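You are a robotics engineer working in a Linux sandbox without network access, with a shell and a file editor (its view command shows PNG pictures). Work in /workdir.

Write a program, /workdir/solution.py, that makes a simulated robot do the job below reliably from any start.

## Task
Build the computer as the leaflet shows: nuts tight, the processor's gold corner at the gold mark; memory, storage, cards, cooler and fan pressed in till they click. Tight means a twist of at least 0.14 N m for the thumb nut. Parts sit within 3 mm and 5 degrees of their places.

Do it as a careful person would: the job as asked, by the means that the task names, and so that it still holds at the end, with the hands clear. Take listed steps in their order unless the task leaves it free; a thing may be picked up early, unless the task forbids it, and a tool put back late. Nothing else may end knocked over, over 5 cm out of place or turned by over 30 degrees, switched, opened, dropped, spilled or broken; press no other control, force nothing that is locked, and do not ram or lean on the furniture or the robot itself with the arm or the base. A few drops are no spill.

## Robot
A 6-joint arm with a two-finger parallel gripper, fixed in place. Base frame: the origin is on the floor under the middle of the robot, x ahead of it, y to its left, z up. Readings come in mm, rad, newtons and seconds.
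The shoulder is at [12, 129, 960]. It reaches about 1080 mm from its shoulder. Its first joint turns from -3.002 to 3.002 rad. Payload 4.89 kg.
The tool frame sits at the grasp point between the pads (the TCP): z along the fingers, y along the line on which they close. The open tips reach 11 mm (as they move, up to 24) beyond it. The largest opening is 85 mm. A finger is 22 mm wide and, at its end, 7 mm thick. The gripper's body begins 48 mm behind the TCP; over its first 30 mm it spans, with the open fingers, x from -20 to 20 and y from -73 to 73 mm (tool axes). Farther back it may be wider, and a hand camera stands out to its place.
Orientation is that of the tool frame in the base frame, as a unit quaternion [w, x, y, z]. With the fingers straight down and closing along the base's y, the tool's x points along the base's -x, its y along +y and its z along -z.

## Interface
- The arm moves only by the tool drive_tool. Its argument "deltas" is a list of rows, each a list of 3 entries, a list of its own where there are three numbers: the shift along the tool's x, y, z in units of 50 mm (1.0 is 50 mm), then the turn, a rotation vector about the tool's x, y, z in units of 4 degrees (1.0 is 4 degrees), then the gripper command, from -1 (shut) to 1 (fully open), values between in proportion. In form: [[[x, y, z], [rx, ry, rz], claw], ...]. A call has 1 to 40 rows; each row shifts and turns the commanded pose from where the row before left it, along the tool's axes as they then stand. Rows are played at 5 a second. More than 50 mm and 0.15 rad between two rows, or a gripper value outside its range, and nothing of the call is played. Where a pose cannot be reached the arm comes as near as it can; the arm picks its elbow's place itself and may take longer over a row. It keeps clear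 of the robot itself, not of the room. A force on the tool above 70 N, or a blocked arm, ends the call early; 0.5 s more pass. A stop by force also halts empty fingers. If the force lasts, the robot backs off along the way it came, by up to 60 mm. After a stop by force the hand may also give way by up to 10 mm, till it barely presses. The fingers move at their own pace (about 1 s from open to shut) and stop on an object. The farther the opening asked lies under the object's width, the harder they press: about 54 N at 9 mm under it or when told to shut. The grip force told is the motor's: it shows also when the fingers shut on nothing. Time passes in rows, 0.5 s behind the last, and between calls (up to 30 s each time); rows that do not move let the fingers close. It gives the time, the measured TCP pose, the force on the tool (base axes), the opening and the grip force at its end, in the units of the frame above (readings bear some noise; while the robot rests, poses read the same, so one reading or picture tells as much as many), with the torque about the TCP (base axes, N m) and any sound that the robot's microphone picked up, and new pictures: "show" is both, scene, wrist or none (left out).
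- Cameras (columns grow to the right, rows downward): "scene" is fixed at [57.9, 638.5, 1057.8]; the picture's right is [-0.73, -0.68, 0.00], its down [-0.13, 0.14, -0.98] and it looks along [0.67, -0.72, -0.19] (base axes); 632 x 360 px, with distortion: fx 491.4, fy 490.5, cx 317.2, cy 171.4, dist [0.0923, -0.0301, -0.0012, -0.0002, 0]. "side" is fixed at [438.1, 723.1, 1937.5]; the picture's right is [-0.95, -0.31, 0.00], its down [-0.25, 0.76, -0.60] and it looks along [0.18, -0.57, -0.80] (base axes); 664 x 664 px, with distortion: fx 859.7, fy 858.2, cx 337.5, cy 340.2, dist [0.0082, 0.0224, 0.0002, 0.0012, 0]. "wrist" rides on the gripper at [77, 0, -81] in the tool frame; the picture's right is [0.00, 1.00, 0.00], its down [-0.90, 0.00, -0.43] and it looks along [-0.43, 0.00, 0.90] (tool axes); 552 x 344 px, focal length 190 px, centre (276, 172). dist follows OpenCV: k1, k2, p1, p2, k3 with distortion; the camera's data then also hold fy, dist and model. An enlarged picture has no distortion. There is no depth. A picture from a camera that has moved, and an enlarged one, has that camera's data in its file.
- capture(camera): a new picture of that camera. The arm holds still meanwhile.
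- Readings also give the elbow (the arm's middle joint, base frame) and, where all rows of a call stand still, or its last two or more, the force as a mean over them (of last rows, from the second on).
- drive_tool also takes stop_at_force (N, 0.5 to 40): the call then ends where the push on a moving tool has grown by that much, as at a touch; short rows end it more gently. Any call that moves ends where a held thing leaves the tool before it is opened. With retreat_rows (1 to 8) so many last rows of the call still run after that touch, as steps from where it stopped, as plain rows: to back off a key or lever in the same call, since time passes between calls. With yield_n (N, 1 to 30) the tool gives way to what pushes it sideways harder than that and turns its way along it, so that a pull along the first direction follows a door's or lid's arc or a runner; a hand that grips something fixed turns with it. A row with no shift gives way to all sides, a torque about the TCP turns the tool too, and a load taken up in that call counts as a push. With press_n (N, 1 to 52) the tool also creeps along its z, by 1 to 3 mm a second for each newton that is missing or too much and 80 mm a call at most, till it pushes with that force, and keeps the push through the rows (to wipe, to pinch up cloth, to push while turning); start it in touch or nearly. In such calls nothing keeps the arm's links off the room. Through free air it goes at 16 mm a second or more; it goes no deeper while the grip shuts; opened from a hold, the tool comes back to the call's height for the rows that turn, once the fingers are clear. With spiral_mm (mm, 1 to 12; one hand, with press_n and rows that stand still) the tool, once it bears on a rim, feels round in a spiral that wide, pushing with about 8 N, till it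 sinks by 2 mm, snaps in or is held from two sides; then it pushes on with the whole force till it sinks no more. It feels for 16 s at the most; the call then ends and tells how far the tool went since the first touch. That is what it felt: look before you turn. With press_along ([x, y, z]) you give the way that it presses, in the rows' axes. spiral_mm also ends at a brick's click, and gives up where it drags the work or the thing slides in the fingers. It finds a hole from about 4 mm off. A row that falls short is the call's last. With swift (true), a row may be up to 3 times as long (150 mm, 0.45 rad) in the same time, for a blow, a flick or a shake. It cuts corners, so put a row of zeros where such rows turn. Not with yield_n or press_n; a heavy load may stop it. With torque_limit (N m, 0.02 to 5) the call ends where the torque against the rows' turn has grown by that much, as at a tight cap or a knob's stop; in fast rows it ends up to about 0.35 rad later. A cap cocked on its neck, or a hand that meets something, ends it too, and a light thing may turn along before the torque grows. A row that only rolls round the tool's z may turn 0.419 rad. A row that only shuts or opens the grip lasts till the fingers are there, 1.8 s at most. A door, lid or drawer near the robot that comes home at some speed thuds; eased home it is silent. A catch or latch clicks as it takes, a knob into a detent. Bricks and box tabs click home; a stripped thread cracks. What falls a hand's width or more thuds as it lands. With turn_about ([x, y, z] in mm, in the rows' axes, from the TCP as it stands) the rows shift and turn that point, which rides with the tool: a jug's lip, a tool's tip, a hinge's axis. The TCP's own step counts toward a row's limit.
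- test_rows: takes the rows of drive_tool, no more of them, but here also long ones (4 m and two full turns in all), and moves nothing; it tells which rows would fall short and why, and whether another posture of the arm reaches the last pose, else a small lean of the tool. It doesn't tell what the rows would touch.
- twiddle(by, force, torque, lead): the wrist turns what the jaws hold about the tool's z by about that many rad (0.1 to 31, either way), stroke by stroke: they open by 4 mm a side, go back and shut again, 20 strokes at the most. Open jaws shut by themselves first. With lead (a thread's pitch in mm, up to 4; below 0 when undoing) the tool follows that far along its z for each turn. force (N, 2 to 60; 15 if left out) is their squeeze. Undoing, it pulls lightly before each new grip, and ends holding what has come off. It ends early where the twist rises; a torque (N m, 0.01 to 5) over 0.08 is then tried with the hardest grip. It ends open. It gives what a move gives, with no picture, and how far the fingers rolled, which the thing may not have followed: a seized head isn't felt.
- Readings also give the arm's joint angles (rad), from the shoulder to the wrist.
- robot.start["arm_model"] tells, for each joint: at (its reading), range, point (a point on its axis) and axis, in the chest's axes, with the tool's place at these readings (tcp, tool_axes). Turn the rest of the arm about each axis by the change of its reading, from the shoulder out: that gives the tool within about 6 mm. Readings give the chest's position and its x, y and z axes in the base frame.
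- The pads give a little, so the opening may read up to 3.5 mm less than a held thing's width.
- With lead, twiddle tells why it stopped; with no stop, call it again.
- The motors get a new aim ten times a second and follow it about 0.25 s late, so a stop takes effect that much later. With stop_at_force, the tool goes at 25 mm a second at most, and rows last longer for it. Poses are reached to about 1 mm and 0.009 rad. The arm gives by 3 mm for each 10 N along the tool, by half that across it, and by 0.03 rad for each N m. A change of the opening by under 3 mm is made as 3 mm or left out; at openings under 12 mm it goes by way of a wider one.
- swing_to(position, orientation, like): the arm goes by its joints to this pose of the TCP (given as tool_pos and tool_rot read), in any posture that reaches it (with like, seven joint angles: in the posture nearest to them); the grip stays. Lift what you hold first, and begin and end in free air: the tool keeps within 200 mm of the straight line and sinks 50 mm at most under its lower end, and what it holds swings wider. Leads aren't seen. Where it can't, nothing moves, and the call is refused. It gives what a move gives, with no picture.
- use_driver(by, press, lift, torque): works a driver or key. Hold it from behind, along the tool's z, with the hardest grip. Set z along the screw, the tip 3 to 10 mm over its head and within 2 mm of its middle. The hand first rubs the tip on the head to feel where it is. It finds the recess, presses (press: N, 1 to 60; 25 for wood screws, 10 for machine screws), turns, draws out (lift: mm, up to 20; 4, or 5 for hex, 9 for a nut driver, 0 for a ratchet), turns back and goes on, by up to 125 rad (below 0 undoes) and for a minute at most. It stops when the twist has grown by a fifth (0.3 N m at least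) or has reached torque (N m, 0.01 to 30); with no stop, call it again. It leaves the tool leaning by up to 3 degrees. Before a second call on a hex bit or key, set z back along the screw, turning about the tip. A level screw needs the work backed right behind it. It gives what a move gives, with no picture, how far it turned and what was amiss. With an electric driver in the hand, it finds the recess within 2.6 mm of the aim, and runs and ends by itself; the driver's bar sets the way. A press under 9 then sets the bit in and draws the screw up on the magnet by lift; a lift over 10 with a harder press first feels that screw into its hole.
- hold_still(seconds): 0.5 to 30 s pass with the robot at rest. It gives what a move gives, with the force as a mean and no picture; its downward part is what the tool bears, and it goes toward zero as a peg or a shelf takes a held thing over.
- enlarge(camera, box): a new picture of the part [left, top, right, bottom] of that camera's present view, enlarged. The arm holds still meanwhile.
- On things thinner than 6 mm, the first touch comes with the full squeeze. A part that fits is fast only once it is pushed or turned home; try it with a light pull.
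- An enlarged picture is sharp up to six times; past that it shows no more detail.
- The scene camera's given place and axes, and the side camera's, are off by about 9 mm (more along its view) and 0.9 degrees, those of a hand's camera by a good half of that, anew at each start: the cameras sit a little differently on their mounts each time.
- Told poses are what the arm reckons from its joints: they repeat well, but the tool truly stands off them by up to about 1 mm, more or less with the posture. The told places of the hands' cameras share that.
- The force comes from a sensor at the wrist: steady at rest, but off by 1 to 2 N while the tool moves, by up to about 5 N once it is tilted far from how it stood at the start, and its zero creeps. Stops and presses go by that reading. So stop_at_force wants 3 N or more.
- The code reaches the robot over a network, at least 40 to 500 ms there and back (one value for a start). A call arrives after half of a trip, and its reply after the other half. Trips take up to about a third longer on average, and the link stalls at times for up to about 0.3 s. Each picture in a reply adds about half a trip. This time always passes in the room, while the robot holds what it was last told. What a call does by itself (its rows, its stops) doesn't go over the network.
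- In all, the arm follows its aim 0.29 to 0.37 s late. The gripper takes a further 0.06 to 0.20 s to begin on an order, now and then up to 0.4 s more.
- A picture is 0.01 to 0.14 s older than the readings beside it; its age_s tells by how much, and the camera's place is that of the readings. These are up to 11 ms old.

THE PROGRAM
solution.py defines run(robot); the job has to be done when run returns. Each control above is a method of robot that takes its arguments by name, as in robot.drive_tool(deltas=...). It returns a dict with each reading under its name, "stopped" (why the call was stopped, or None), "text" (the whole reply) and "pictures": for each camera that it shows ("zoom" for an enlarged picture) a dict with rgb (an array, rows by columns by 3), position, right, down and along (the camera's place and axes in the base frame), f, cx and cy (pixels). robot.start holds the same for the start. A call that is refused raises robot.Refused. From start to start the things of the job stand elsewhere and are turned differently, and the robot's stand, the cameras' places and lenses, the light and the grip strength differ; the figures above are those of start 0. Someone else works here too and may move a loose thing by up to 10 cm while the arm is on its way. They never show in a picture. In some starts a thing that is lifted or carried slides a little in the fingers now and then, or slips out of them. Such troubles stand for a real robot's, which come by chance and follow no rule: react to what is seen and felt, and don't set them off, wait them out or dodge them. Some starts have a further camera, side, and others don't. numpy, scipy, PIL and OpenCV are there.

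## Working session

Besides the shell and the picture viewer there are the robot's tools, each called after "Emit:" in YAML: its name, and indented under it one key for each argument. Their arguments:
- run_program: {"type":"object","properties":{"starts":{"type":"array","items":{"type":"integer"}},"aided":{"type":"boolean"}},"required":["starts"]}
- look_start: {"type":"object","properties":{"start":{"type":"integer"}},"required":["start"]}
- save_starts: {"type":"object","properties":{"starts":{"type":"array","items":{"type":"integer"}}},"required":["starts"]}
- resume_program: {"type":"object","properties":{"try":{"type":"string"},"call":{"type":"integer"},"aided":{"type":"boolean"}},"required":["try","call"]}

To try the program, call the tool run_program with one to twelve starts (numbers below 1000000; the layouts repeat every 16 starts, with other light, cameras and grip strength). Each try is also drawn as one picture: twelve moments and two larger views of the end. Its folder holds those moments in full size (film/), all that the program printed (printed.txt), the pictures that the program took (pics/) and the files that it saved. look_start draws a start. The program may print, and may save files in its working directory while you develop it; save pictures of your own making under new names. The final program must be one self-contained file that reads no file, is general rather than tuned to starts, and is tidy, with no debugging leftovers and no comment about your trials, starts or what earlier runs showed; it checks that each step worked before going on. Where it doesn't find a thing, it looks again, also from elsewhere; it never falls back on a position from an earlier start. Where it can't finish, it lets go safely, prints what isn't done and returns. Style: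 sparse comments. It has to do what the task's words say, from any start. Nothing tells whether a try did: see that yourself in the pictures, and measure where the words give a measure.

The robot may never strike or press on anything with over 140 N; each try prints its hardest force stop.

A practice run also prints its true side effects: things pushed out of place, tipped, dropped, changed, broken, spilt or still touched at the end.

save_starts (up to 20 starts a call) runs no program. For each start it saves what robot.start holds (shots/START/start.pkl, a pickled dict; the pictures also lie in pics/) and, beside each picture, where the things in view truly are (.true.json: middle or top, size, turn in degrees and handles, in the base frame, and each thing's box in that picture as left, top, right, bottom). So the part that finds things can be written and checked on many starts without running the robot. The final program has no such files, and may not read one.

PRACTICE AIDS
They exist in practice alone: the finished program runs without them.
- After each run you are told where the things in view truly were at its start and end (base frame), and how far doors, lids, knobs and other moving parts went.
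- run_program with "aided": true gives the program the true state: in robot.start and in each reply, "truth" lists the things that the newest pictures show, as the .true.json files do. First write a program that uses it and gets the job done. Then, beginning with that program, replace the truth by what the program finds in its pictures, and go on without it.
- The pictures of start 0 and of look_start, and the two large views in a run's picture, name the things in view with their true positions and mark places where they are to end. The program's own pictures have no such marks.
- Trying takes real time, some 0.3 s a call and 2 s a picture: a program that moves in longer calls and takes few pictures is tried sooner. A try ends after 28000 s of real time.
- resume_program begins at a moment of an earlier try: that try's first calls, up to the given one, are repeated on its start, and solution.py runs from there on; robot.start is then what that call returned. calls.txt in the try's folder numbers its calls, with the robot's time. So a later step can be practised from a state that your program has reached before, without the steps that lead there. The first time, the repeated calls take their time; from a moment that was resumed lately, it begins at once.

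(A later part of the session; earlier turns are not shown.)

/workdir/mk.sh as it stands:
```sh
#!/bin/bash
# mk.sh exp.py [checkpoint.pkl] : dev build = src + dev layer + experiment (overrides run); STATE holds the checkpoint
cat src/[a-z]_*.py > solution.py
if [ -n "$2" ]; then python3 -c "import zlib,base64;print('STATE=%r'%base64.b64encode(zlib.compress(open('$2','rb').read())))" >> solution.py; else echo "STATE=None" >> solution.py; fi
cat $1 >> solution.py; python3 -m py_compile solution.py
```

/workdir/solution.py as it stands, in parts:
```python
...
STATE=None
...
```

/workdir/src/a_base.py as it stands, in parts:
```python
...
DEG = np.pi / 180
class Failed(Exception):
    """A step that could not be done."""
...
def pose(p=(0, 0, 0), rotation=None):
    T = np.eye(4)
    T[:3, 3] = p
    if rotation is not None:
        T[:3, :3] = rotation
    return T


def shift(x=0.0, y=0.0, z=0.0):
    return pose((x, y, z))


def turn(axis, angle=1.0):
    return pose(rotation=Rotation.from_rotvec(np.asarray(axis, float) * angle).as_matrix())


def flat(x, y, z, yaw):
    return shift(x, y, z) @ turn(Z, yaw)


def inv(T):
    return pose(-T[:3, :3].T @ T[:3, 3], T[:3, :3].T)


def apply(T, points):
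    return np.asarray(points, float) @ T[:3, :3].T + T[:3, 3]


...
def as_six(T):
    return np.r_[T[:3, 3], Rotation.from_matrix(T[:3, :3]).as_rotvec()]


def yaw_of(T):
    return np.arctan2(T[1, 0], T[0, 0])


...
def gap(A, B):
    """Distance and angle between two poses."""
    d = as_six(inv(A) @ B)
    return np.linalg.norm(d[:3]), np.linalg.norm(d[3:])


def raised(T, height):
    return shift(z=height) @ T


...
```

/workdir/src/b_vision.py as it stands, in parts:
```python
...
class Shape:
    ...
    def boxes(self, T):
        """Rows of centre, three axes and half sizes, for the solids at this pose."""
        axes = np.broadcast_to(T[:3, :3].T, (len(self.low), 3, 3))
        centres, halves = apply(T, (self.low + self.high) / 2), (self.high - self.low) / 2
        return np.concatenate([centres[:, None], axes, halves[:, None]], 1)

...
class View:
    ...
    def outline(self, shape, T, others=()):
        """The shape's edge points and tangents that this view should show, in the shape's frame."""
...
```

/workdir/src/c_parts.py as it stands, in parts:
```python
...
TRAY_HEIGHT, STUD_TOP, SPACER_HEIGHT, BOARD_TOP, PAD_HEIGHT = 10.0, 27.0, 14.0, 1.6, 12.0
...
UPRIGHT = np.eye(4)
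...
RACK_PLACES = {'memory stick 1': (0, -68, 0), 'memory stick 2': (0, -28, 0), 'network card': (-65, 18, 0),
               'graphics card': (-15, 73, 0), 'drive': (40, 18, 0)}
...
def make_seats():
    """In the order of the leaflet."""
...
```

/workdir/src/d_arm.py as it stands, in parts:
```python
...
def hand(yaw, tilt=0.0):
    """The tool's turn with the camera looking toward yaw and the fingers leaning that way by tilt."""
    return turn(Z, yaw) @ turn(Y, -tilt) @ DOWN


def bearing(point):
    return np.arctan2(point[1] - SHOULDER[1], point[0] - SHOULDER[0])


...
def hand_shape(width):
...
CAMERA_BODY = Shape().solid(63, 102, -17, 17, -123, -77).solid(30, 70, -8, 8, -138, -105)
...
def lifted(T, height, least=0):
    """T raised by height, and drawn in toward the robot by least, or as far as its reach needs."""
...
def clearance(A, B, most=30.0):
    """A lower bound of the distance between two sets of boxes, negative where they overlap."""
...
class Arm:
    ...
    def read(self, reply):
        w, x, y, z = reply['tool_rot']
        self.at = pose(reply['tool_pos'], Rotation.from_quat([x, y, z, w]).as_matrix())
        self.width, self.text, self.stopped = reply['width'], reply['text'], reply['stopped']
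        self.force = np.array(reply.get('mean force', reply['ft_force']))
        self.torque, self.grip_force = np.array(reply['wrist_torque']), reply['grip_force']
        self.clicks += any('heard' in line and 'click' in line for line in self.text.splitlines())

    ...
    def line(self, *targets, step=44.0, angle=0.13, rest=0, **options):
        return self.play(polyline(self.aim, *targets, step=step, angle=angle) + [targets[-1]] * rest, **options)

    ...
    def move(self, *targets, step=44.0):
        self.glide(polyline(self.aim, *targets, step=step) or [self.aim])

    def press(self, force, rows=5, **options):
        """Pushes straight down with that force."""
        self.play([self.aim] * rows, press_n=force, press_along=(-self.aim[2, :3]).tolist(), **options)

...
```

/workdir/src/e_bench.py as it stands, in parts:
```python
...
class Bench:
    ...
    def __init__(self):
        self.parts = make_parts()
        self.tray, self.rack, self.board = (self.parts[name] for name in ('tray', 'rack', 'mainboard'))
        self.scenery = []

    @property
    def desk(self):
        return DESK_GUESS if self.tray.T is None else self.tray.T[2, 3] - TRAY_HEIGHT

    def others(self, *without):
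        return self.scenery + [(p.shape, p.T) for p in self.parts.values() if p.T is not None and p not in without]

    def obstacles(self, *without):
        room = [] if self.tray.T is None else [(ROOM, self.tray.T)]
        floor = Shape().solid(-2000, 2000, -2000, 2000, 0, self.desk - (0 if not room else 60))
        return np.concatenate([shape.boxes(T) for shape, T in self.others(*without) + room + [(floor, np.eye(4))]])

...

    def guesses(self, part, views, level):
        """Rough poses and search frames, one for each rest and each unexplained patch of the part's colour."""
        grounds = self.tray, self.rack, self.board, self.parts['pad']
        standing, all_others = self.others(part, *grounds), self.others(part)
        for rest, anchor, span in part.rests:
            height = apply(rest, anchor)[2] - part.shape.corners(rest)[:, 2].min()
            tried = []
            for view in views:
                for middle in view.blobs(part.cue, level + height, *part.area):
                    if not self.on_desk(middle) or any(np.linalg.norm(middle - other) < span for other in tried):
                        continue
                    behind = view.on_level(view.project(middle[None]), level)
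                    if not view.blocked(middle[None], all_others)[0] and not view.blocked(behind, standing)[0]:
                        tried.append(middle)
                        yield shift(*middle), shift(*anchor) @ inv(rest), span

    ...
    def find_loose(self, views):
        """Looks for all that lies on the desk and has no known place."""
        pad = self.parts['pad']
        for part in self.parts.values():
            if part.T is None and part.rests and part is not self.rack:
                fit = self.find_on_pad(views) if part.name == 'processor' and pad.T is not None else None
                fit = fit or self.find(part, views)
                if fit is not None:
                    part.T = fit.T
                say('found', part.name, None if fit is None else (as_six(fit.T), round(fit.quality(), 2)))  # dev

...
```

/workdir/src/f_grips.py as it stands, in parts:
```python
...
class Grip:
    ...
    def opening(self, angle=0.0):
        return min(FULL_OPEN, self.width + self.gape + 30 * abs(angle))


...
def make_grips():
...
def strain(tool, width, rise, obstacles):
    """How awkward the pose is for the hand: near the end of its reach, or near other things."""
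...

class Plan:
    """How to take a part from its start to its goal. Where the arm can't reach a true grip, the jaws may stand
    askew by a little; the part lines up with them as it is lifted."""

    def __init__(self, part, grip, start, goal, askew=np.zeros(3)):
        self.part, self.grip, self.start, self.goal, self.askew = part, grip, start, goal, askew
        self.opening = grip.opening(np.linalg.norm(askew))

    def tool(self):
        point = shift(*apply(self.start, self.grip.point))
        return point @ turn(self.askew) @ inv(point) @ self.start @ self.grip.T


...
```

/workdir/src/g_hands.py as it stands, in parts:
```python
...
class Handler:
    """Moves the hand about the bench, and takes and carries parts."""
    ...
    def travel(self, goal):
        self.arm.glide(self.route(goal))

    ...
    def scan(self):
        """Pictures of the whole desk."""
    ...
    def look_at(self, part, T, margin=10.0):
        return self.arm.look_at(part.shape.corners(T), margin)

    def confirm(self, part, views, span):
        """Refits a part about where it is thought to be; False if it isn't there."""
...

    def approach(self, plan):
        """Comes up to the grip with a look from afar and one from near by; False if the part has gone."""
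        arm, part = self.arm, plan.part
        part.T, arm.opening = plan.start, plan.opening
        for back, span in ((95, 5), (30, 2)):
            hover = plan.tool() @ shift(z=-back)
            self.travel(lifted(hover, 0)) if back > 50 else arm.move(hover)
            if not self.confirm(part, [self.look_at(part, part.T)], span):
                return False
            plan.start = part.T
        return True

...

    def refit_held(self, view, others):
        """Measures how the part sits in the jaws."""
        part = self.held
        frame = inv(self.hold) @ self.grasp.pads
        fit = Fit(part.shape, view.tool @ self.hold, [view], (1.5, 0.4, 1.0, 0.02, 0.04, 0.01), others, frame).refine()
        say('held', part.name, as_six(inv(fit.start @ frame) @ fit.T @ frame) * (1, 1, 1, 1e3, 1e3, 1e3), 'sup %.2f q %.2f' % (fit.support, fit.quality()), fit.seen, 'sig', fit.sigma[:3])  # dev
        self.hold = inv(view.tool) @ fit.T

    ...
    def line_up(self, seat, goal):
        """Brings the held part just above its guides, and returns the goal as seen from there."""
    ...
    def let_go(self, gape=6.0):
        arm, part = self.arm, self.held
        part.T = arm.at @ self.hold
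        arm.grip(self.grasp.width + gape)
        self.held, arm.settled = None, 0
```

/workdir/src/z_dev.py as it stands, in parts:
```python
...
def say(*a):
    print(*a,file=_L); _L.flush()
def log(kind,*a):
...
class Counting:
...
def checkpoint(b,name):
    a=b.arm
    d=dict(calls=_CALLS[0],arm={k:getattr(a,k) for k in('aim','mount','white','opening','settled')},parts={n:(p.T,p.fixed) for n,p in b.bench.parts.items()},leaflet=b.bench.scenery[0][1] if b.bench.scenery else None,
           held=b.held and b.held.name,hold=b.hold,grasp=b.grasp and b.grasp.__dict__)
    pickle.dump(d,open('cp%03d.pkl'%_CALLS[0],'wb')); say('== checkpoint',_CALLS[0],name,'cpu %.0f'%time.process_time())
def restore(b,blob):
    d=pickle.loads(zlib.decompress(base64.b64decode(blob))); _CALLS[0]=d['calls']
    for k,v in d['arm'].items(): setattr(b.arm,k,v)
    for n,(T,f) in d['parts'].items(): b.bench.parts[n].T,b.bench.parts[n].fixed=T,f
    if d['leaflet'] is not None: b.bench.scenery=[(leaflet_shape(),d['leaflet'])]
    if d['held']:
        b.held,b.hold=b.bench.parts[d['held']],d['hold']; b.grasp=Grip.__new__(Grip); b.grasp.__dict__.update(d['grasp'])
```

```bash
cd /workdir; grep -v "view\|cand\|^route" runs/009_start10/log.txt | sed -n '11,200p' | cut -c1-190 | sed 's/np.float64//; s/array//' | awk 'NR<62 || /held|base|ENDED|SPIRAL|confirm|touch/'
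```

```text
tray [721.85  -6.47 750.36   0.    -0.    -1.57] support 0.8960141776142686 mount [-5.21 -5.33  4.2   0.    0.   -0.  ]
leaflet [167.03 172.31 -10.     0.02   0.    -0.  ] 0.7268760576556786 0.9027777777777778
found mainboard (([760.28, 323.17, 740.36,  -0.  ,  -0.  ,   1.76]), (0.76))
found pad (([551.96, 173.79, 740.36,   0.  ,  -0.  ,   1.57]), (0.9))
found processor (([552.08, 174.36, 752.36,   0.  ,   0.  ,  -1.57]), (0.68))
found storage module (([ 519.57, -453.98,  740.36,   -0.  ,   -0.  ,    1.26]), (0.78))
found fan (([561.69, 251.96, 780.06,  -0.  ,  -0.  ,   1.41]), (0.6))
found power supply (([ 605.65, -383.81,  740.36,   -0.  ,    0.  ,   -0.05]), (0.87))
found nut 1 (([ 546.05, -181.55,  740.36,    0.  ,   -0.  ,   -0.26]), (0.8))
found spacer 1 (([481.45, 327.85, 740.36,  -0.  ,   0.  ,   0.2 ]), (0.98))
found nut 2 (([ 556.12, -115.63,  740.36,    0.  ,   -0.  ,    0.69]), (0.72))
found spacer 2 (([549.22, -58.78, 740.36,  -0.  ,   0.  ,   0.54]), (0.94))
found nut 3 (([505.  , -60.27, 740.36,   0.  ,  -0.  ,   0.12]), (0.68))
found spacer 3 (([ 509.26, -350.76,  740.36,   -0.  ,    0.  ,   -0.25]), (0.86))
found nut 4 (([ 615.73, -263.3 ,  740.36,    0.  ,   -0.  ,   -0.59]), (0.65))
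found spacer 4 (([563.81,  44.46, 740.36,   0.  ,  -0.  ,   0.21]), (0.74))
found cooler (([580.32, 317.68, 782.62,   0.21,  -2.08,  -2.06]), (0.82))
== checkpoint 25 survey cpu 42
PLAN spacer 1 ((0, 0, 13), 0, 0) 0.0623990590900743 [0. 0. 0.]
  #26 66.2 n7 at [481.2 327.6 862.1] e [-0.3 -0.2 -0.8] [ 2 -4  3] F [-0.3  0.3  0.2] M [-0.05 -0.04 -0.01] w 24.4 g 0  
confirm spacer 1 [ 0.44  0.06 -0.42 -0.   -0.   -0.  ] q 0.96 109
  #28 67.7 n3 at [482.5 326.8 796.8] e [ 0.6 -1.1 -0.7] [ 2 -2  1] F [-0.3  0.1  0.4] M [-0.01 -0.04  0.  ] w 24.4 g 0  
confirm spacer 1 [ 0.19 -0.13 -0.53  0.   -0.    0.  ] q 0.97 109
  #30 69.0 n2 at [482.5 326.8 793. ] e [ 0.4 -1.   0. ] [ 2 -4  1] F [ 0.  -0.1  0.6] M [0.01 0.   0.  ] w 24.4 g 0  
  #31 71.1 n7 at [482.5 327.4 767.3] e [ 0.4 -0.4  0.3] [ 2 -4  1] F [-0.5  0.4  0.3] M [-0.06 -0.07  0.  ] w 24.4 g 0 {'stop_at_force': 5} 
  #32 72.8 n2 at [482.5 327.4 767.4] e [ 0.4 -0.4  0.4] [ 2 -4  1] F [-0.7  0.1  0.3] M [ 0.   -0.06  0.  ] w 12.7 g 59  
  #33 74.1 n3 at [482.2 327.3 787.3] e [ 0.1 -0.5  0.3] [ 2 -4  1] F [-0.7  0.2  0.1] M [-0.02 -0.1  -0.02] w 12.7 g 60  
  #34 77.4 n13 at [628.3  92.9 830.2] e [0.2 0.4 0.2] [-2  4  2] F [-0.4 -0.1  0.8] M [ 0.01 -0.07 -0.01] w 12.7 g 59  
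held spacer 1 [-1.11 -0.69  0.83 -0.98 -0.09 -0.1 ] sup 0.99 q 0.96 82 sig [0.57 0.13 0.66]
base tray [-0.16 -0.26  0.03  0.    0.1   0.03] sup 0.92 68 sig [0.12 0.29 0.67]
  #36 78.7 n2 at [627.2  94.4 810.7] e [ 0.3  0.8 -0.1] [-1  4  2] F [-0.7 -0.1  0. ] M [ 0.03 -0.11 -0.01] w 12.7 g 60  
held spacer 1 [-0.6  -0.22  0.32 -0.97  2.74  0.13] sup 0.98 q 0.95 82 sig [0.58 0.13 0.66]
base tray [ 0.2   0.41 -0.27 -0.03 -0.38 -0.27] sup 0.93 59 sig [0.13 0.32 0.66]
  #38 79.9 n2 at [627.2  94.3 810.8] e [ 0.5  0.6 -0.1] [0 6 2] F [-0.4  0.2 -0.2] M [-0.02 -0.07 -0.01] w 12.7 g 60  
== checkpoint 38 lined up spacer 1 cpu 43
  #39 81.3 n10 at [627.4  93.9 804. ] e [ 0.7  0.2 28.1] [-8  3  2] F [-0.2  0.2 -0.1] M [-0.03 -0.03 -0.01] w 12.7 g 59 {'stop_at_force': 5} stopped in row 4: touch
ENDED [ 0.67  0.04 25.15 -8.26  1.31  2.41]
  #40 89.7 n5 at [628.   94.4 777.4] e [  1.2   0.6 -26.6] [-10   0   2] F [ 0.8 -0.2  6.2] M [ 0.06 -0.09 -0.02] w 12.7 g 60 {'press_n': 10, 'spiral_mm': 3} the tool went since the first to
SPIRAL [  1.15   0.6   -1.45 -10.07  -0.86   2.41]
  #41 91.0 n2 at [627.9  94.3 777.4] e [-0.1 -0.1  0. ] [0 0 0] F [-0.4 -0.5  0. ] M [ 0.06 -0.09 -0.02] w 18.8 g 0  
  #42 92.1 n2 at [628.3  94.3 817.6] e [ 0.3 -0.1  0.2] [0 0 0] F [-0.1  0.1  0.3] M [-0.01 -0.01 -0.02] w 18.8 g 0  
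confirm spacer 1 [-1.21  0.39  0.32 -0.   -0.   -0.  ] q 0.96 71
== checkpoint 43 left spacer 1 cpu 43
PLAN spacer 2 ((0, 0, 13), 0, 0) 0.042891634196563916 [0. 0. 0.]
  #44 94.8 n9 at [549.3 -58.3 862.7] e [ 0.1  0.5 -0.2] [-4  1 -2] F [-0.7  0.1 -0.2] M [-0.02 -0.11  0.  ] w 24.4 g 0  
confirm spacer 2 [-0.18 -0.05 -0.45 -0.   -0.   -0.  ] q 0.97 109
  #46 96.3 n3 at [549.4 -58.6 797.1] e [ 0.4  0.2 -0.4] [ 6 -1 -2] F [-0.4 -0.2  0.7] M [ 0.02 -0.05 -0.01] w 24.4 g 0  
confirm spacer 2 [ 0.46  0.14 -0.35 -0.   -0.   -0.  ] q 0.97 109
  #48 97.5 n2 at [549.4 -58.6 793.1] e [-0.1  0.1 -0. ] [ 6 -1 -2] F [-0.4  0.2  0. ] M [-0.03 -0.08 -0.01] w 24.4 g 0  
  #49 99.6 n7 at [549.2 -58.5 767.3] e [-0.3  0.2  0.2] [ 6 -1 -2] F [-0.4 -0.1  0.3] M [ 0.02 -0.07 -0.02] w 24.4 g 0 {'stop_at_force': 5} 
  #50 101.3 n2 at [549.3 -58.5 767.4] e [-0.2  0.2  0.3] [-1  4 -2] F [-0.5 -0.4  0.5] M [ 0.06 -0.11 -0.01] w 12.7 g 60  
  #51 102.6 n3 at [549.1 -58.8 786.8] e [-0.4 -0.1 -0.3] [-1  4 -2] F [ 0.   0.2 -0.1] M [-0.04 -0.01 -0.03] w 12.7 g 60  
  #52 105.1 n9 at [ 627.9 -104.6  830.6] e [0.4 0.6 0.6] [ 5 -4  7] F [-0.5  0.   0.3] M [ 0.   -0.08 -0.01] w 12.7 g 59  
held spacer 2 [ -0.52  -0.67   0.68  -1.32 -34.56   0.24] sup 0.98 q 0.95 82 sig [0.55 0.13 0.67]
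base tray [-0.44 -0.43  0.61  0.12 -0.92 -0.33] sup 0.82 134 sig [0.23 0.19 0.38]
  #54 106.4 n2 at [ 627.7 -104.   811.9] e [0.3 0.1 0.6] [-4 -5 -2] F [-0.6 -0.2  0. ] M [ 0.04 -0.11  0.  ] w 12.7 g 60  
held spacer 2 [-0.14 -0.05  0.41 -7.46 23.55 -0.07] sup 0.98 q 0.96 82 sig [0.6  0.13 0.65]
base tray [-0.16 -0.01 -0.23 -0.01  0.27  0.7 ] sup 0.79 89 sig [0.25 0.24 0.48]
  #56 107.7 n2 at [ 627.4 -103.8  811.9] e [ 0.3 -0.2  0.4] [ 2  0 -2] F [-0.9  0.4  0.5] M [-0.05 -0.14  0.  ] w 12.7 g 59  
== checkpoint 56 lined up spacer 2 cpu 44
  #57 109.1 n10 at [ 626.8 -103.3  804.5] e [-0.3  0.3 28. ] [ 2  0 -2] F [-0.1 -0.2  0.5] M [ 0.01 -0.03  0.  ] w 12.7 g 59 {'stop_at_force': 5} stopped in row 5: touch
ENDED [-0.34  0.17 25.04  1.98  1.22 -2.39]
SPIRAL [ 1.07 -0.3  -2.17  4.43 -0.2  -2.4 ]
confirm spacer 2 [-0.27 -0.2   0.15 -0.    0.   -0.  ] q 0.91 71
confirm spacer 3 [-0.22  0.06 -0.3  -0.   -0.   -0.  ] q 0.96 109
confirm spacer 3 [-0.05  0.15  0.1  -0.   -0.   -0.  ] q 0.96 109
held spacer 3 [-0.5  -0.53  0.81 -4.67 -1.24  0.03] sup 0.97 q 0.95 85 sig [0.57 0.12 0.68]
base tray [-0.23 -0.45 -0.14 -0.04 -0.4   1.84] sup 0.92 125 sig [0.18 0.3  0.49]
held spacer 3 [-0.45 -0.14  0.35 -5.55  0.3   0.03] sup 0.98 q 0.95 82 sig [0.58 0.12 0.67]
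base tray [-0.39 -0.24  0.32 -0.16  0.05  0.83] sup 0.90 95 sig [0.18 0.33 0.48]
  #75 135.4 n10 at [ 814.3 -103.9  805.3] e [-0.3  0.1 28.4] [ 1 -2 -1] F [-0.5 -0.1  0.5] M [ 0.01 -0.08  0.  ] w 12.7 g 60 {'stop_at_force': 5} stopped in row 4: touch
ENDED [-0.17  0.09 25.37  1.41 -1.39 -0.53]
SPIRAL [ 1.4   0.4  -1.73  5.9  -7.04 -0.52]
confirm spacer 3 [-1.08  0.11  0.33 -0.   -0.   -0.  ] q 0.97 75
confirm spacer 4 [-0.07 -0.1  -0.25 -0.   -0.   -0.  ] q 0.96 109
confirm spacer 4 [-0.01  0.3  -0.15 -0.   -0.   -0.  ] q 0.96 109
held spacer 4 [ -1.02  -0.71   0.79  -0.52 -32.81  -0.04] sup 1.00 q 0.97 82 sig [0.55 0.13 0.68]
base tray [-0.19 -0.92  0.06 -0.01 -0.03  1.52] sup 0.90 70 sig [0.12 0.43 0.64]
held spacer 4 [-0.25 -0.02 -0.06 -9.32 -5.54 -0.  ] sup 0.99 q 0.96 82 sig [0.58 0.13 0.67]
base tray [ 0.07  0.13  0.05 -0.    0.05 -0.07] sup 0.84 49 sig [0.13 0.51 0.64]
  #93 160.6 n10 at [815.2  92.8 805.3] e [ 0.3 -0.7 29. ] [ 1  0 -2] F [-0.2  0.   1.4] M [ 0.   -0.08  0.  ] w 12.7 g 59 {'stop_at_force': 5} stopped in row 4: touch
ENDED [ 0.48 -0.63 26.04  1.14  0.28 -2.01]
SPIRAL [  0.83   0.6   -1.36   4.18 -11.5   -2.02]
confirm spacer 4 [-0.57  0.16  0.47 -0.   -0.   -0.  ] q 0.95 77
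```

```bash
cd /workdir; python3 - <<'E'
p='/workdir/src/f_grips.py'; s=open(p).read()
a=s.index("class Plan:")
s=s[:a]+'''class Stance:
    """A grip on a part at one of its like poses. Where the arm can't reach a true grip, the jaws may stand askew
    by a little; the part lines up with them as it is lifted."""

    def __init__(self, grip, T, askew=np.zeros(3)):
        self.grip, self.T, self.askew, self.cost = grip, T, askew, np.inf
        self.opening = grip.opening(np.linalg.norm(askew))

    def tool(self):
        point = shift(*apply(self.T, self.grip.point))
        return point @ turn(self.askew) @ inv(point) @ self.T @ self.grip.T


class Planner:
    """Chooses the grip that serves best at both ends of a part's way."""

    def __init__(self, part, choices, obstacles):
        self.part, self.obstacles = part, obstacles
        own = part.shape.boxes(UPRIGHT)
        self.choices = [grip for grip in sorted(choices, key=lambda grip: grip.cost) if 0.5 < clearance(
            np.r_[hand_shape(round(grip.opening())).boxes(grip.T), CAMERA_BODY.boxes(grip.T)], own, 1)]

    def leeways(self, T, grip):
        """Turns by which the jaws may stand askew, with their costs."""
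        axis, angles, rate = Z, range(2, 26, 2) if self.part.name in RACK_PLACES else (), 0.6
        if self.part.kind == 'mainboard':
            axis, angles, rate = (T @ turn(Z, grip.yaw))[:3, 0], (2, 4, 6, 8), 1.0
        return [(np.zeros(3), 0)] + [(axis * side * a * DEG, 1 + rate * a) for a in angles for side in (1, -1)]

    def taking(self, grip, T):
        best = Stance(grip, T)
        for S in self.part.alike:
            for askew, extra in self.leeways(T @ S, grip):
                if extra < best.cost:
                    stance = Stance(grip, T @ S, askew)
                    stance.cost = extra + strain(stance.tool(), stance.opening, 20, self.obstacles)
                    best = min(best, stance, key=lambda stance: stance.cost)
        return best

    def placing(self, grip, T, rise):
        stances = [Stance(grip, T @ S) for S in self.part.alike]
        for stance in stances:
            stance.cost = strain(stance.tool(), min(stance.opening, grip.width + 5), rise, self.obstacles)
        return min(stances, key=lambda stance: stance.cost)

    def best(self, taking, placing, least=np.inf):
        """The cost and both stances of the best grip."""
        found = least, None, None
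        for grip in self.choices:
            if grip.cost < found[0]:
                end = placing(grip)
                if grip.cost + end.cost < found[0]:
                    start = taking(grip)
                    if grip.cost + end.cost + start.cost < found[0]:
                        found = grip.cost + end.cost + start.cost, start, end
        return found

    def plan(self, goal, rise, stops):
        """Stances for taking and placing, and whether they reach the goal or only a stop for a new grip."""
        taking = functools.cache(lambda grip: self.taking(grip, self.part.T))
        placing = functools.cache(lambda grip: self.placing(grip, goal, rise))
        least, start, end = self.best(taking, placing)
        direct, tried = True, 0
        for stop, extra in stops if least > 7 else ():
            if extra + 4 >= least or (tried > 12 and start is not None):
                break
            onward = self.best(lambda grip: self.taking(grip, stop), placing, least - extra - 4)
            if onward[1] is not None:
                tried += 1
                leg = self.best(taking, lambda grip: self.placing(grip, stop, 20), least - extra - 4 - onward[0])
                if leg[1] is not None:
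                    least, start, end, direct = extra + 4 + onward[0] + leg[0], leg[1], leg[2], False
        say('PLAN', self.part.name, start and (start.grip.label, round(np.linalg.norm(start.askew) / DEG)), round(least, 1), direct, tried)  # dev
        if start is None:
            raise Failed(f'found no way to grip the {self.part.name}')
        return start, end, direct
'''
open(p,'w').write(s)

p='/workdir/src/e_bench.py'; s=open(p).read()
s=s.replace('''    def guesses(self''','''    def free_places(self, part):
        """Poses in which the part could be stood on the desk, with costs, the nearest first."""
        if not part.rests or not part.fold:
            return
        corners = part.shape.corners(UPRIGHT)
        middle = (corners.min(0) + corners.max(0)) / 2
        standing = shift(-middle[0], -middle[1], -corners[:, 2].min())
        now = apply(part.T, middle)
        spots = apply(self.tray.T, [(x, y, -TRAY_HEIGHT) for x in range(-440, 500, 20) for y in range(-230, 120, 20)])
        options = [(np.linalg.norm((spot - now)[:2]) / 100 + abs(k) / 12, spot, k * 15 * DEG)
                   for spot in spots for k in range(-11, 13)]
        others = np.concatenate([shape.boxes(T) for shape, T in self.others(part)])
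        yaw, offered = yaw_of(part.T), []
        for cost, spot, turned in sorted(options, key=lambda option: option[0]):
            T = flat(*spot, yaw + turned) @ standing
            x, y, _ = apply(inv(self.tray.T) @ T, corners).T
            if x.min() < -460 or x.max() > 510 or y.min() < -255:
                continue
            if not any(gap(T, other)[0] < 50 and gap(T, other)[1] < 0.1 for other in offered):
                if clearance(part.shape.boxes(T), others, 10) >= 10:
                    offered.append(T)
                    yield T, cost
                    if len(offered) > 150:
                        return

    def guesses(self''')
open(p,'w').write(s)

p='/workdir/src/g_hands.py'; s=open(p).read()
a=s.index("    def approach("); b=s.index("    def refit_held(")
s=s[:a]+'''    def approach(self, part, stance):
        """Comes up to the grip with a look from afar and one from near by; False if the part has gone."""
        arm = self.arm
        part.T, arm.opening = stance.T, stance.opening
        for back, span in ((95, 5), (30, 2)):
            hover = stance.tool() @ shift(z=-back)
            self.travel(lifted(hover, 0)) if back > 50 else arm.move(hover)
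            if not self.confirm(part, [self.look_at(part, part.T)], span):
                return False
            stance.T = part.T
        return True

    def take(self, part, stance):
        """Grips the part and lifts it a little; False if that didn't work."""
        arm, grip = self.arm, stance.grip
        if not self.approach(part, stance):
            return False
        tool = stance.tool()
        if arm.line(tool, step=5, rest=1, stop_at_force=5):
            arm.grip(0)
            if abs(arm.width - grip.width + 1) < 4 + 25 * np.linalg.norm(stance.askew):
                hold = inv(arm.at) @ tool @ inv(grip.T)
                hold[1, 3] = inv(grip.T)[1, 3]
                self.held, self.hold, self.grasp = part, hold, grip
                arm.settled = 0
                arm.move(raised(arm.aim, 20), step=10)
                return True
            arm.grip(stance.opening)
        arm.move(arm.aim @ shift(z=-40))
        return False

'''+s[b:]
s+='''
    def set_down(self, goal):
        """Stands the held part on the desk."""
        arm = self.arm
        self.travel(lifted(raised(goal, 25) @ inv(self.hold), 0))
        self.refit_held(self.look_at(self.held, arm.at @ self.hold), self.bench.others(self.held))
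        arm.move(raised(goal, 10) @ inv(self.hold))
        arm.line(raised(goal, -5) @ inv(self.hold), step=3, rest=1, stop_at_force=4)
        part = self.held
        self.let_go(10)
        part.T = flat(*part.T[:2, 3], goal[2, 3], yaw_of(part.T @ inv(goal))) @ pose(rotation=goal[:3, :3])
        arm.move(arm.aim @ shift(z=-40))
'''
open(p,'w').write(s)
E
cat > exp/e4.py <<'E'
def put(b,seat,part,push=10):
    arm=b.arm; goal=b.bench.parts[seat.base].T@seat.T
    for k in range(3):
        start,end,direct=Planner(part,make_grips()[part.kind],b.bench.obstacles(part)).plan(goal,seat.depth+12,b.bench.free_places(part))
        if not b.take(part,start): raise Failed('take')
        checkpoint(b,'taken '+part.name)
        if direct: break
        b.set_down(end.T); checkpoint(b,'set down')
    goal=b.line_up(seat,end.T)
    checkpoint(b,'lined up '+part.name)
    arm.line(raised(goal,-3)@inv(b.hold),step=4,rest=1,stop_at_force=5)
    d=as_six(inv(goal)@arm.at@b.hold); say('ENDED',d*(1,1,1,1e3,1e3,1e3))
    if d[2]>2:
        arm.press(push,spiral_mm=3)
        d=as_six(inv(goal)@arm.at@b.hold); say('SPIRAL',d*(1,1,1,1e3,1e3,1e3))
    checkpoint(b,'down '+part.name)
    return goal
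def leave(b,part):
    b.let_go(); b.arm.move(lifted(b.arm.aim,40)); b.confirm(part,[b.look_at(part,part.T)],2)
    checkpoint(b,'left '+part.name)
def run(robot):
    b=Handler(Counting(robot)); restore(b,STATE)
    P=b.bench.parts
    for seat in make_seats()[4:5]:
        put(b,seat,P[seat.name]); leave(b,P[seat.name])
    seat=make_seats()[5]; put(b,seat,P[seat.name]); checkpoint(b,'nut on')
E
cat > show.sh <<'E'
#!/bin/bash
# show.sh [run] : compact log
r=${1:-$(ls -d runs/* | tail -1)}
grep -v "^  view\|cand\|^route" $r/log.txt | sed 's/np.float64//g; s/array//g; s/  */ /g; s/\[ /[/g; s/stop_at_force/saf/' | cut -c1-${W:-200}
E
chmod +x show.sh; ls runs/009_start10/cp*; ./mk.sh exp/e4.py runs/009_start10/cp097.pkl
```

```text
runs/009_start10/cp025.pkl
runs/009_start10/cp038.pkl
runs/009_start10/cp043.pkl
runs/009_start10/cp056.pkl
runs/009_start10/cp061.pkl
runs/009_start10/cp074.pkl
runs/009_start10/cp079.pkl
runs/009_start10/cp092.pkl
runs/009_start10/cp097.pkl
```

Emit:
resume_program:
  try: "runs/009_start10"
  call: 97

```text
start 10: the program crashed; ended at 172 s after 4 calls; force stops 0; side effects: none; picture: runs/010_start10/film.png
truly, at the start (base frame, mm): mainboard middle [760.0, 324.0, 756.0], turned 101.0 degrees; spacer middle [482.0, 328.0, 747.0], turned 73.0 degrees; spacer middle [549.0, -58.0, 747.0], turned 31.0 degrees; spacer middle [510.0, -350.0, 747.0], turned 158.0 degrees; spacer middle [564.0, 45.0, 747.0], turned 25.0 degrees; processor middle [552.0, 175.0, 754.0], turned -90.0 degrees; power supply middle [606.0, -382.0, 781.0], turned -3.0 degrees; drive middle [775.0, -405.0, 778.0], turned 0.0 degrees; thumb nut middle [547.0, -180.0, 747.0], turned -179.0 degrees; thumb nut middle [505.0, -60.0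, 747.0], turned -81.0 degrees; thumb nut middle [556.0, -115.0, 747.0], turned -116.0 degrees; thumb nut middle [616.0, -262.0, 747.0], turned 152.0 degrees; storage module middle [518.0, -452.0, 747.0], turned 76.0 degrees; memory stick middle [689.0, -365.0, 761.0], turned 0.0 degrees; memory stick middle [729.0, -365.0, 761.0], turned 0.0 degrees; cooler middle [564.0, 369.0, 782.0], turned -166.0 degrees
truly, at the end (base frame, mm): mainboard middle [840.0, 286.0, 756.0], turned 101.0 degrees; spacer middle [627.0, 95.0, 757.0], turned 51.0 degrees; spacer middle [627.0, -104.0, 757.0], turned 30.0 degrees; spacer middle [815.0, -103.0, 757.0], turned -152.0 degrees; spacer middle [815.0, 94.0, 757.0], turned 24.0 degrees; processor middle [552.0, 175.0, 754.0], turned -90.0 degrees; power supply middle [606.0, -382.0, 781.0], turned -3.0 degrees; drive middle [775.0, -405.0, 778.0], turned 0.0 degrees; thumb nut middle [547.0, -180.0, 747.0], turned -179.0 degrees; thumb nut middle [505.0, -60.0, 747.0], turned -81.0 degrees; thumb nut middle [556.0, -115.0, 747.0], turned -116.0 degrees; thumb nut middle [616.0, -262.0, 747.0], turned 152.0 degrees; storage module middle [518.0, -452.0, 747.0], turned 76.0 degrees; memory stick middle [689.0, -365.0, 761.0], turned 0.0 degrees; memory stick middle [729.0, -365.0, 761.0], turned 0.0 degrees; cooler middle [564.0, 369.0, 782.0], turned -166.0 degrees
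Traceback (most recent call last):
  File "solution.py", line 1373, in run
    put(b,seat,P[seat.name]); leave(b,P[seat.name])
    ~~~^^^^^^^^^^^^^^^^^^^^^
  File "solution.py", line 1353, in put
    if not b.take(part,start): raise Failed('take')
                               ^^^^^^^^^^^^^^^^^^^^
<run_path>.Failed: take
```

```bash
cd /workdir; ./show.sh; cat runs/010_start10/calls.txt | tail -5
```

```text
PLAN mainboard (((-97.2, 4, 20), -90, 0), 0) 4.9 False 4
 #98 170.0 n8 at [774.6 226.8 869.9] e [-0.2 -0.2 0.2] [4 2 -3] F [-0.8 0.2 0.5] M [-0.03 -0.13 -0.01] w 32.3 g 0 
confirm mainboard [-0.36 -0.19 1.15 -0. -0. 0. ] q 0.80 2483
 #100 171.7 n3 at [775.2 226.8 806.1] e [0.7 -0. 0.2] [-4 0 7] F [-0.5 0.3 0.3] M [-0.05 -0.07 -0.01] w 32.3 g 0 
confirm mainboard [2.01 -0.59 0.36 0. -0. 0.07] q 0.07 1993
97 167.2 s enlarge
98 170.0 s drive_tool
99 170.1 s enlarge
100 171.7 s drive_tool
101 171.7 s enlarge
```

```bash
cd /workdir
python3 - <<'E'
p='/workdir/src/g_hands.py'; s=open(p).read()
a=s.index("    def approach("); b=s.index("    def take(")
s=s[:a]+'''    def review(self, views):
        """Checks the loose parts that these views show, and looks for those that are gone."""
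        for part in self.bench.loose():
            if part.T is not None and part is not self.held:
                shown = max(len(view.outline(part.shape, part.T, self.bench.others(part))[0]) for view in views)
                if shown > 0.3 * len(part.shape.points) and not self.confirm(part, views, 4):
                    part.T = None
        self.bench.find_loose(views)

    def look_around(self, point):
        """Looks again at all that lies near the point, and over the whole desk if something is missing."""
        above = shift(*point[:2], self.bench.desk) @ hand(bearing(point), -10 * DEG) @ shift(z=-250)
        self.travel(lifted(above, 0))
        self.review([self.arm.look_at(np.array([(*point[:2], self.bench.desk)]), 170)])
        if any(part.T is None for part in self.bench.loose()):
            self.review(self.scan())

    def approach(self, part, stance):
        """Comes up to the grip with a look from afar and one from near by; False if the part has gone."""
        arm = self.arm
        part.T, arm.opening = stance.T, stance.opening
        self.travel(lifted(stance.tool() @ shift(z=-95), 0))
        for back, span in ((30, 5), (0, 2)):
            if not self.confirm(part, [self.look_at(part, part.T)], span):
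                return False
            stance.T = part.T
            if not arm.line(stance.tool() @ shift(z=-back), step=5, rest=1, stop_at_force=5):
                return False
        return True

'''+s[b:]
a=s.index("    def take("); b=s.index("    def refit_held(")
s=s[:a]+'''    def take(self, part, stance):
        """Grips the part and lifts it a little; False if that didn't work."""
        arm, grip = self.arm, stance.grip
        if self.approach(part, stance):
            arm.grip(0)
            if abs(arm.width - grip.width + 1) < 4 + 25 * np.linalg.norm(stance.askew):
                hold = inv(arm.at) @ stance.tool() @ inv(grip.T)
                hold[1, 3] = inv(grip.T)[1, 3]
                self.held, self.hold, self.grasp = part, hold, grip
                arm.settled = 0
                arm.move(raised(arm.aim, 20), step=10)
                return True
            arm.grip(stance.opening)
        arm.move(lifted(arm.aim @ shift(z=-40), 0))
        self.look_around(part.T[:3, 3])
        return False

'''+s[b:]
open(p,'w').write(s)
p='/workdir/src/e_bench.py'; s=open(p).read()
s=s.replace('''    def others(self''','''    def loose(self):
        return [part for part in self.parts.values() if not part.fixed]

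    def others(self''')
s=s.replace('''        for part in self.parts.values():
            if part.T is None and part.rests and part is not self.rack:''','''        for part in self.loose():
            if part.T is None:''')
s=s.replace("""        self.scenery = []

    @property""","""        self.tray.fixed = self.rack.fixed = True
        self.scenery = []

    @property""")
open(p,'w').write(s)
p='/workdir/exp/e4.py'; s=open(p).read()
s=s.replace("        if not b.take(part,start): raise Failed('take')\n","        if not b.take(part,start): continue\n").replace("for k in range(3):","for k in range(4):")
s=s.replace("    P=b.bench.parts\n","    P=b.bench.parts\n    for n in('tray','rack','spacer 1','spacer 2','spacer 3','spacer 4'): P[n].fixed=True\n").replace("    checkpoint(b,'left '","    part.fixed=True; checkpoint(b,'left '")
open(p,'w').write(s)
E
./mk.sh exp/e4.py runs/009_start10/cp097.pkl
```

```text
(no output)
```

Emit:
resume_program:
  try: "runs/009_start10"
  call: 97

```text
start 10: the program crashed; ended at 219 s after 28 calls; force stops 0; side effects: none; picture: runs/011_start10/film.png
truly, at the start (base frame, mm): mainboard middle [760.0, 324.0, 756.0], turned 101.0 degrees; spacer middle [482.0, 328.0, 747.0], turned 73.0 degrees; spacer middle [549.0, -58.0, 747.0], turned 31.0 degrees; spacer middle [510.0, -350.0, 747.0], turned 158.0 degrees; spacer middle [564.0, 45.0, 747.0], turned 25.0 degrees; processor middle [552.0, 175.0, 754.0], turned -90.0 degrees; power supply middle [606.0, -382.0, 781.0], turned -3.0 degrees; drive middle [775.0, -405.0, 778.0], turned 0.0 degrees; thumb nut middle [547.0, -180.0, 747.0], turned -179.0 degrees; thumb nut middle [505.0, -60.0, 747.0], turned -81.0 degrees; thumb nut middle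 [556.0, -115.0, 747.0], turned -116.0 degrees; thumb nut middle [616.0, -262.0, 747.0], turned 152.0 degrees; storage module middle [518.0, -452.0, 747.0], turned 76.0 degrees; memory stick middle [689.0, -365.0, 761.0], turned 0.0 degrees; memory stick middle [729.0, -365.0, 761.0], turned 0.0 degrees; cooler middle [564.0, 369.0, 782.0], turned -166.0 degrees
truly, at the end (base frame, mm): mainboard middle [843.0, 277.0, 756.0], turned 116.0 degrees; spacer middle [627.0, 95.0, 757.0], turned 51.0 degrees; spacer middle [627.0, -104.0, 757.0], turned 30.0 degrees; spacer middle [815.0, -103.0, 757.0], turned -152.0 degrees; spacer middle [815.0, 94.0, 757.0], turned 24.0 degrees; processor middle [552.0, 175.0, 754.0], turned -90.0 degrees; power supply middle [606.0, -382.0, 781.0], turned -3.0 degrees; drive middle [775.0, -405.0, 778.0], turned 0.0 degrees; thumb nut middle [547.0, -180.0, 747.0], turned -179.0 degrees; thumb nut middle [505.0, -60.0, 747.0], turned -81.0 degrees; thumb nut middle [556.0, -115.0, 747.0], turned -116.0 degrees; thumb nut middle [616.0, -262.0, 747.0], turned 152.0 degrees; storage module middle [518.0, -452.0, 747.0], turned 76.0 degrees; memory stick middle [689.0, -365.0, 761.0], turned 0.0 degrees; memory stick middle [729.0, -365.0, 761.0], turned 0.0 degrees; cooler middle [564.0, 369.0, 782.0], turned -166.0 degrees
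Traceback (most recent call last):
  File "solution.py", line 1394, in run
    put(b,seat,P[seat.name]); leave(b,P[seat.name])
    ~~~^^^^^^^^^^^^^^^^^^^^^
  File "solution.py", line 1377, in put
    goal=b.line_up(seat,end.T)
  File "solution.py", line 1301, in line_up
    self.travel(lifted(raised(goal, seat.depth + 25) @ inv(self.hold), 0))
    ~~~~~~~~~~~^^^^^^^^^^^^^^^^^^^^^^^^^^^^^^^^^^^^^^^^^^^^^^^^^^^^^^^^^^^
  File "solution.py", line 1169, in travel
    self.arm.glide(self.route(goal))
    ~~~~~~~~~~~~~~^^^^^^^^^^^^^^^^^^
  File "solution.py", line 820, in glide
    raise Failed('the arm was stopped on its way')
<run_path>.Failed: the arm was stopped on its way
```

```bash
cd /workdir; ./show.sh | grep -v "^confirm \(nut\|mem\|dri\|net\|gra\|pow\|sto\)"
```

```text
PLAN mainboard (((-97.2, 4, 20), -90, 0), 0) 4.9 False 4
 #98 170.0 n8 at [775.2 226.7 869.6] e [0.4 -0.3 -0.1] [4 2 -1] F [-0.5 0.4 0.7] M [-0.06 -0.09 -0.01] w 32.3 g 0 
confirm mainboard [-0.35 -0.22 1.16 -0. -0. 0. ] q 0.82 2492
 #100 173.9 n14 at [775.5 226.7 806.4] e [1. -0.1 0.5] [4 2 -1] F [-0.8 0.4 0.3] M [-0.06 -0.11 -0.01] w 32.3 g 0 {'saf': 5} 
confirm mainboard [2.69 0.66 0.04 -0. -0. 0.07] q 0.06 2015
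 #102 175.3 n2 at [775.1 226.8 846.2] e [0.6 0. 0.3] [4 2 -1] F [-0.4 0.7 0. ] M [-0.11 -0.06 -0.02] w 32.3 g 0 
 #103 177.6 n7 at [798.7 342. 986. ] e [-0.6 0.9 -0.6] [-3 -1 -3] F [-0.9 0.2 0.4] M [-0.04 -0.14 0.03] w 32.3 g 0 
confirm mainboard [3.09 0.91 0.38 0. -0. 0.06] q 0.09 2567
found mainboard (([839.84, 284.83, 740.36, -0. , -0. , 1.77]), (0.73))
PLAN mainboard (((-97.2, 4, 20), -90, 0), 0) 4.9 False 4
 #105 183.4 n7 at [855.5 188.4 870.1] e [0.4 -0.3 0.4] [-4 -4 0] F [-0.5 0.1 0.1] M [-0.02 -0.07 -0.02] w 32.3 g 0 
confirm mainboard [-0.68 0.2 1.1 -0. -0. 0. ] q 0.80 2493
 #107 187.3 n14 at [855.2 188.8 806.1] e [0.7 -0.2 0.3] [-4 -2 -1] F [-0.6 0. 0.5] M [0. -0.09 -0.02] w 32.3 g 0 {'saf': 5} 
confirm mainboard [0.01 -0.05 0.2 -0. -0. 0. ] q 0.82 2013
 #109 189.8 n7 at [855.5 188.9 776.2] e [1. -0. 0.2] [-4 -2 -1] F [-0.5 0.8 0.2] M [-0.11 -0.08 0. ] w 32.3 g 0 {'saf': 5} 
 #110 191.4 n2 at [855.5 188.9 776.2] e [1. -0. 0.2] [-4 -4 -1] F [-0.8 0.4 0.5] M [-0.08 0.47 -0.05] w 23.9 g 60 
 #111 192.8 n3 at [855.4 188.6 796.2] e [0.9 -0.3 0.2] [0 0 -1] F [-0.7 0.1 -3.6] M [-0.25 -0.15 -0.02] w 23.9 g 60 
== checkpoint 111 taken mainboard cpu 6
 #112 195.5 n10 at [872.7 205.3 799.7] e [0.2 0.2 -0.3] [-2 -2 3] F [-1.1 -0.1 -3.4] M [-0.19 -0.25 -0.02] w 23.9 g 60 
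held mainboard [0.24 -0.55 -0.26 2.56 -2.31 0.3 ] sup 0.87 q 0.79 1511 sig [0.07 0.06 0.14]
 #114 196.9 n2 at [872.7 205.8 783.9] e [0.2 0.1 -0.8] [3 2 3] F [-0.6 0.2 -3.5] M [-0.24 -0.19 -0.02] w 23.9 g 60 
 #115 198.6 n6 at [873.2 205.7 776.1] e [0.7 -0. 6.4] [4 -1 3] F [-0.8 0.2 -2.4] M [-0.22 -0.23 0. ] w 23.9 g 60 {'saf': 4} stopped in row 6: touch
 #116 200.1 n2 at [873.4 205.7 776. ] e [0.9 -0. -0.2] [3 -2 3] F [-0.8 0.2 -0.2] M [-0.01 -0.11 -0.01] w 34.4 g 0 
 #117 201.2 n2 at [873. 205.7 816. ] e [0.6 -0.1 -0.2] [3 -2 3] F [-0.4 -0.1 0. ] M [0.02 -0.06 -0.02] w 34.4 g 0 
== checkpoint 117 set down cpu 6
PLAN mainboard (((-97.2, 4, 20), 90, 0), 0) 0.6 True 0
 #118 207.7 n29 at [873.2 205.5 869.6] e [0.7 0.8 -0.2] [4 1 1] F [-0.9 -0.2 0.6] M [0.02 -0.12 -0.01] w 34.4 g 0 
confirm mainboard [0.56 0.72 1.34 -0. -0. -0. ] q 0.74 2506
 #120 211.6 n14 at [873.1 205.3 806.2] e [0.3 -0. 0.1] [4 1 3] F [-0.2 0.4 0.3] M [-0.05 -0.05 0. ] w 34.4 g 0 {'saf': 5} 
confirm mainboard [0.13 -0.15 0.2 -0. -0. 0. ] q 0.71 2307
 #122 214.1 n7 at [873.1 205.3 776.3] e [0.1 0.1 -0. ] [4 1 2] F [-0.7 0.5 0.5] M [-0.06 -0.1 -0.02] w 34.4 g 0 {'saf': 5} 
 #123 215.8 n2 at [873. 205.3 776.4] e [-0. 0.1 0.1] [-3 -7 2] F [-0.5 0.1 0.6] M [0. -0.33 0. ] w 23.9 g 59 
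 #124 217.3 n4 at [873. 205.2 796.4] e [-0. -0. 0.1] [-2 1 2] F [-0.6 0.3 -3.2] M [-0.26 -0.18 -0.03] w 23.9 g 60 
== checkpoint 124 taken mainboard cpu 7
 #125 218.8 n27 at [866.7 197.2 901.8] e [140.9 106.6 65.1] [1 -1 -2521] F [-1.1 0.3 0.1] M [-0.02 -0.15 -0.03] w 0.0 g 40 stopped in row 5: the held thing left the tool; the commanded pose is now the
```

```bash
cd /workdir; tail -1 runs/011_start10/log.txt; ls runs/011_start10/film | tr '\n' ' '; grep "^route" runs/011_start10/log.txt | tail -2
```

```text
  #125 218.8 n27 at [866.7 197.2 901.8] e [140.9 106.6  65.1] [    1    -1 -2521] F [-1.1  0.3  0.1] M [-0.02 -0.15 -0.03] w 0.0 g 40  stopped in row 5: the held thing left the tool; the commanded pose is now the measured one
00_167s.png 01_167s.png 02_178s.png 03_178s.png 04_187s.png 05_187s.png 06_199s.png 07_199s.png 08_212s.png 09_212s.png 10_219s.png 11_219s.png route 125 0 13.0
route 125 0 8.0
```

View /workdir/runs/011_start10/film.png

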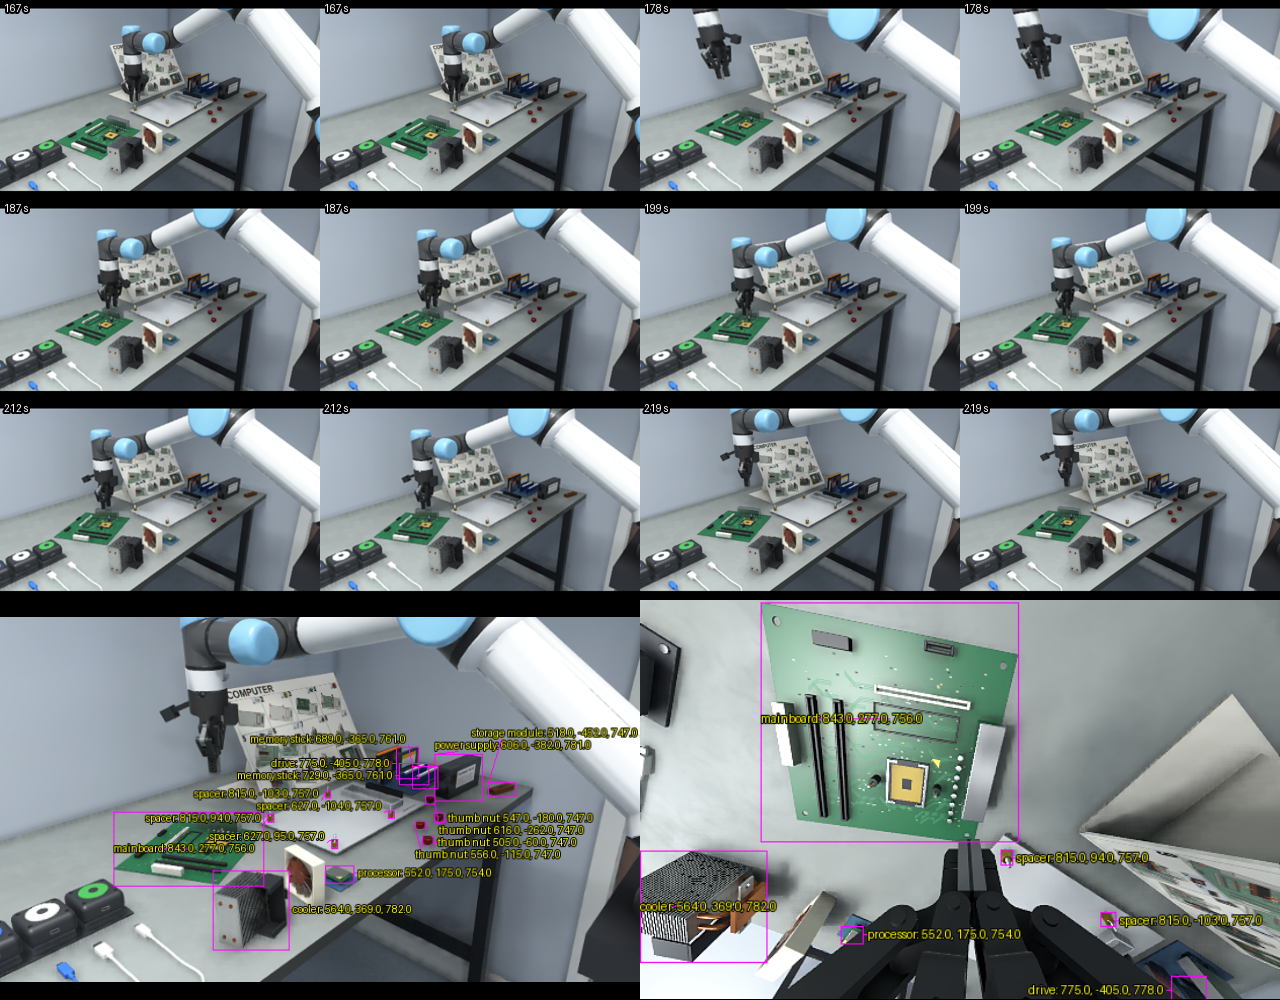

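```bash
cd /workdir; cat > exp/e5.py <<'E'
def run(robot):
    b=Handler(Counting(robot)); restore(b,STATE); arm=b.arm
    for k in range(8):
        if not arm.line(raised(arm.aim,14),step=5,rest=1): break
E
./mk.sh exp/e5.py runs/011_start10/cp124.pkl
```

```text
(no output)
```

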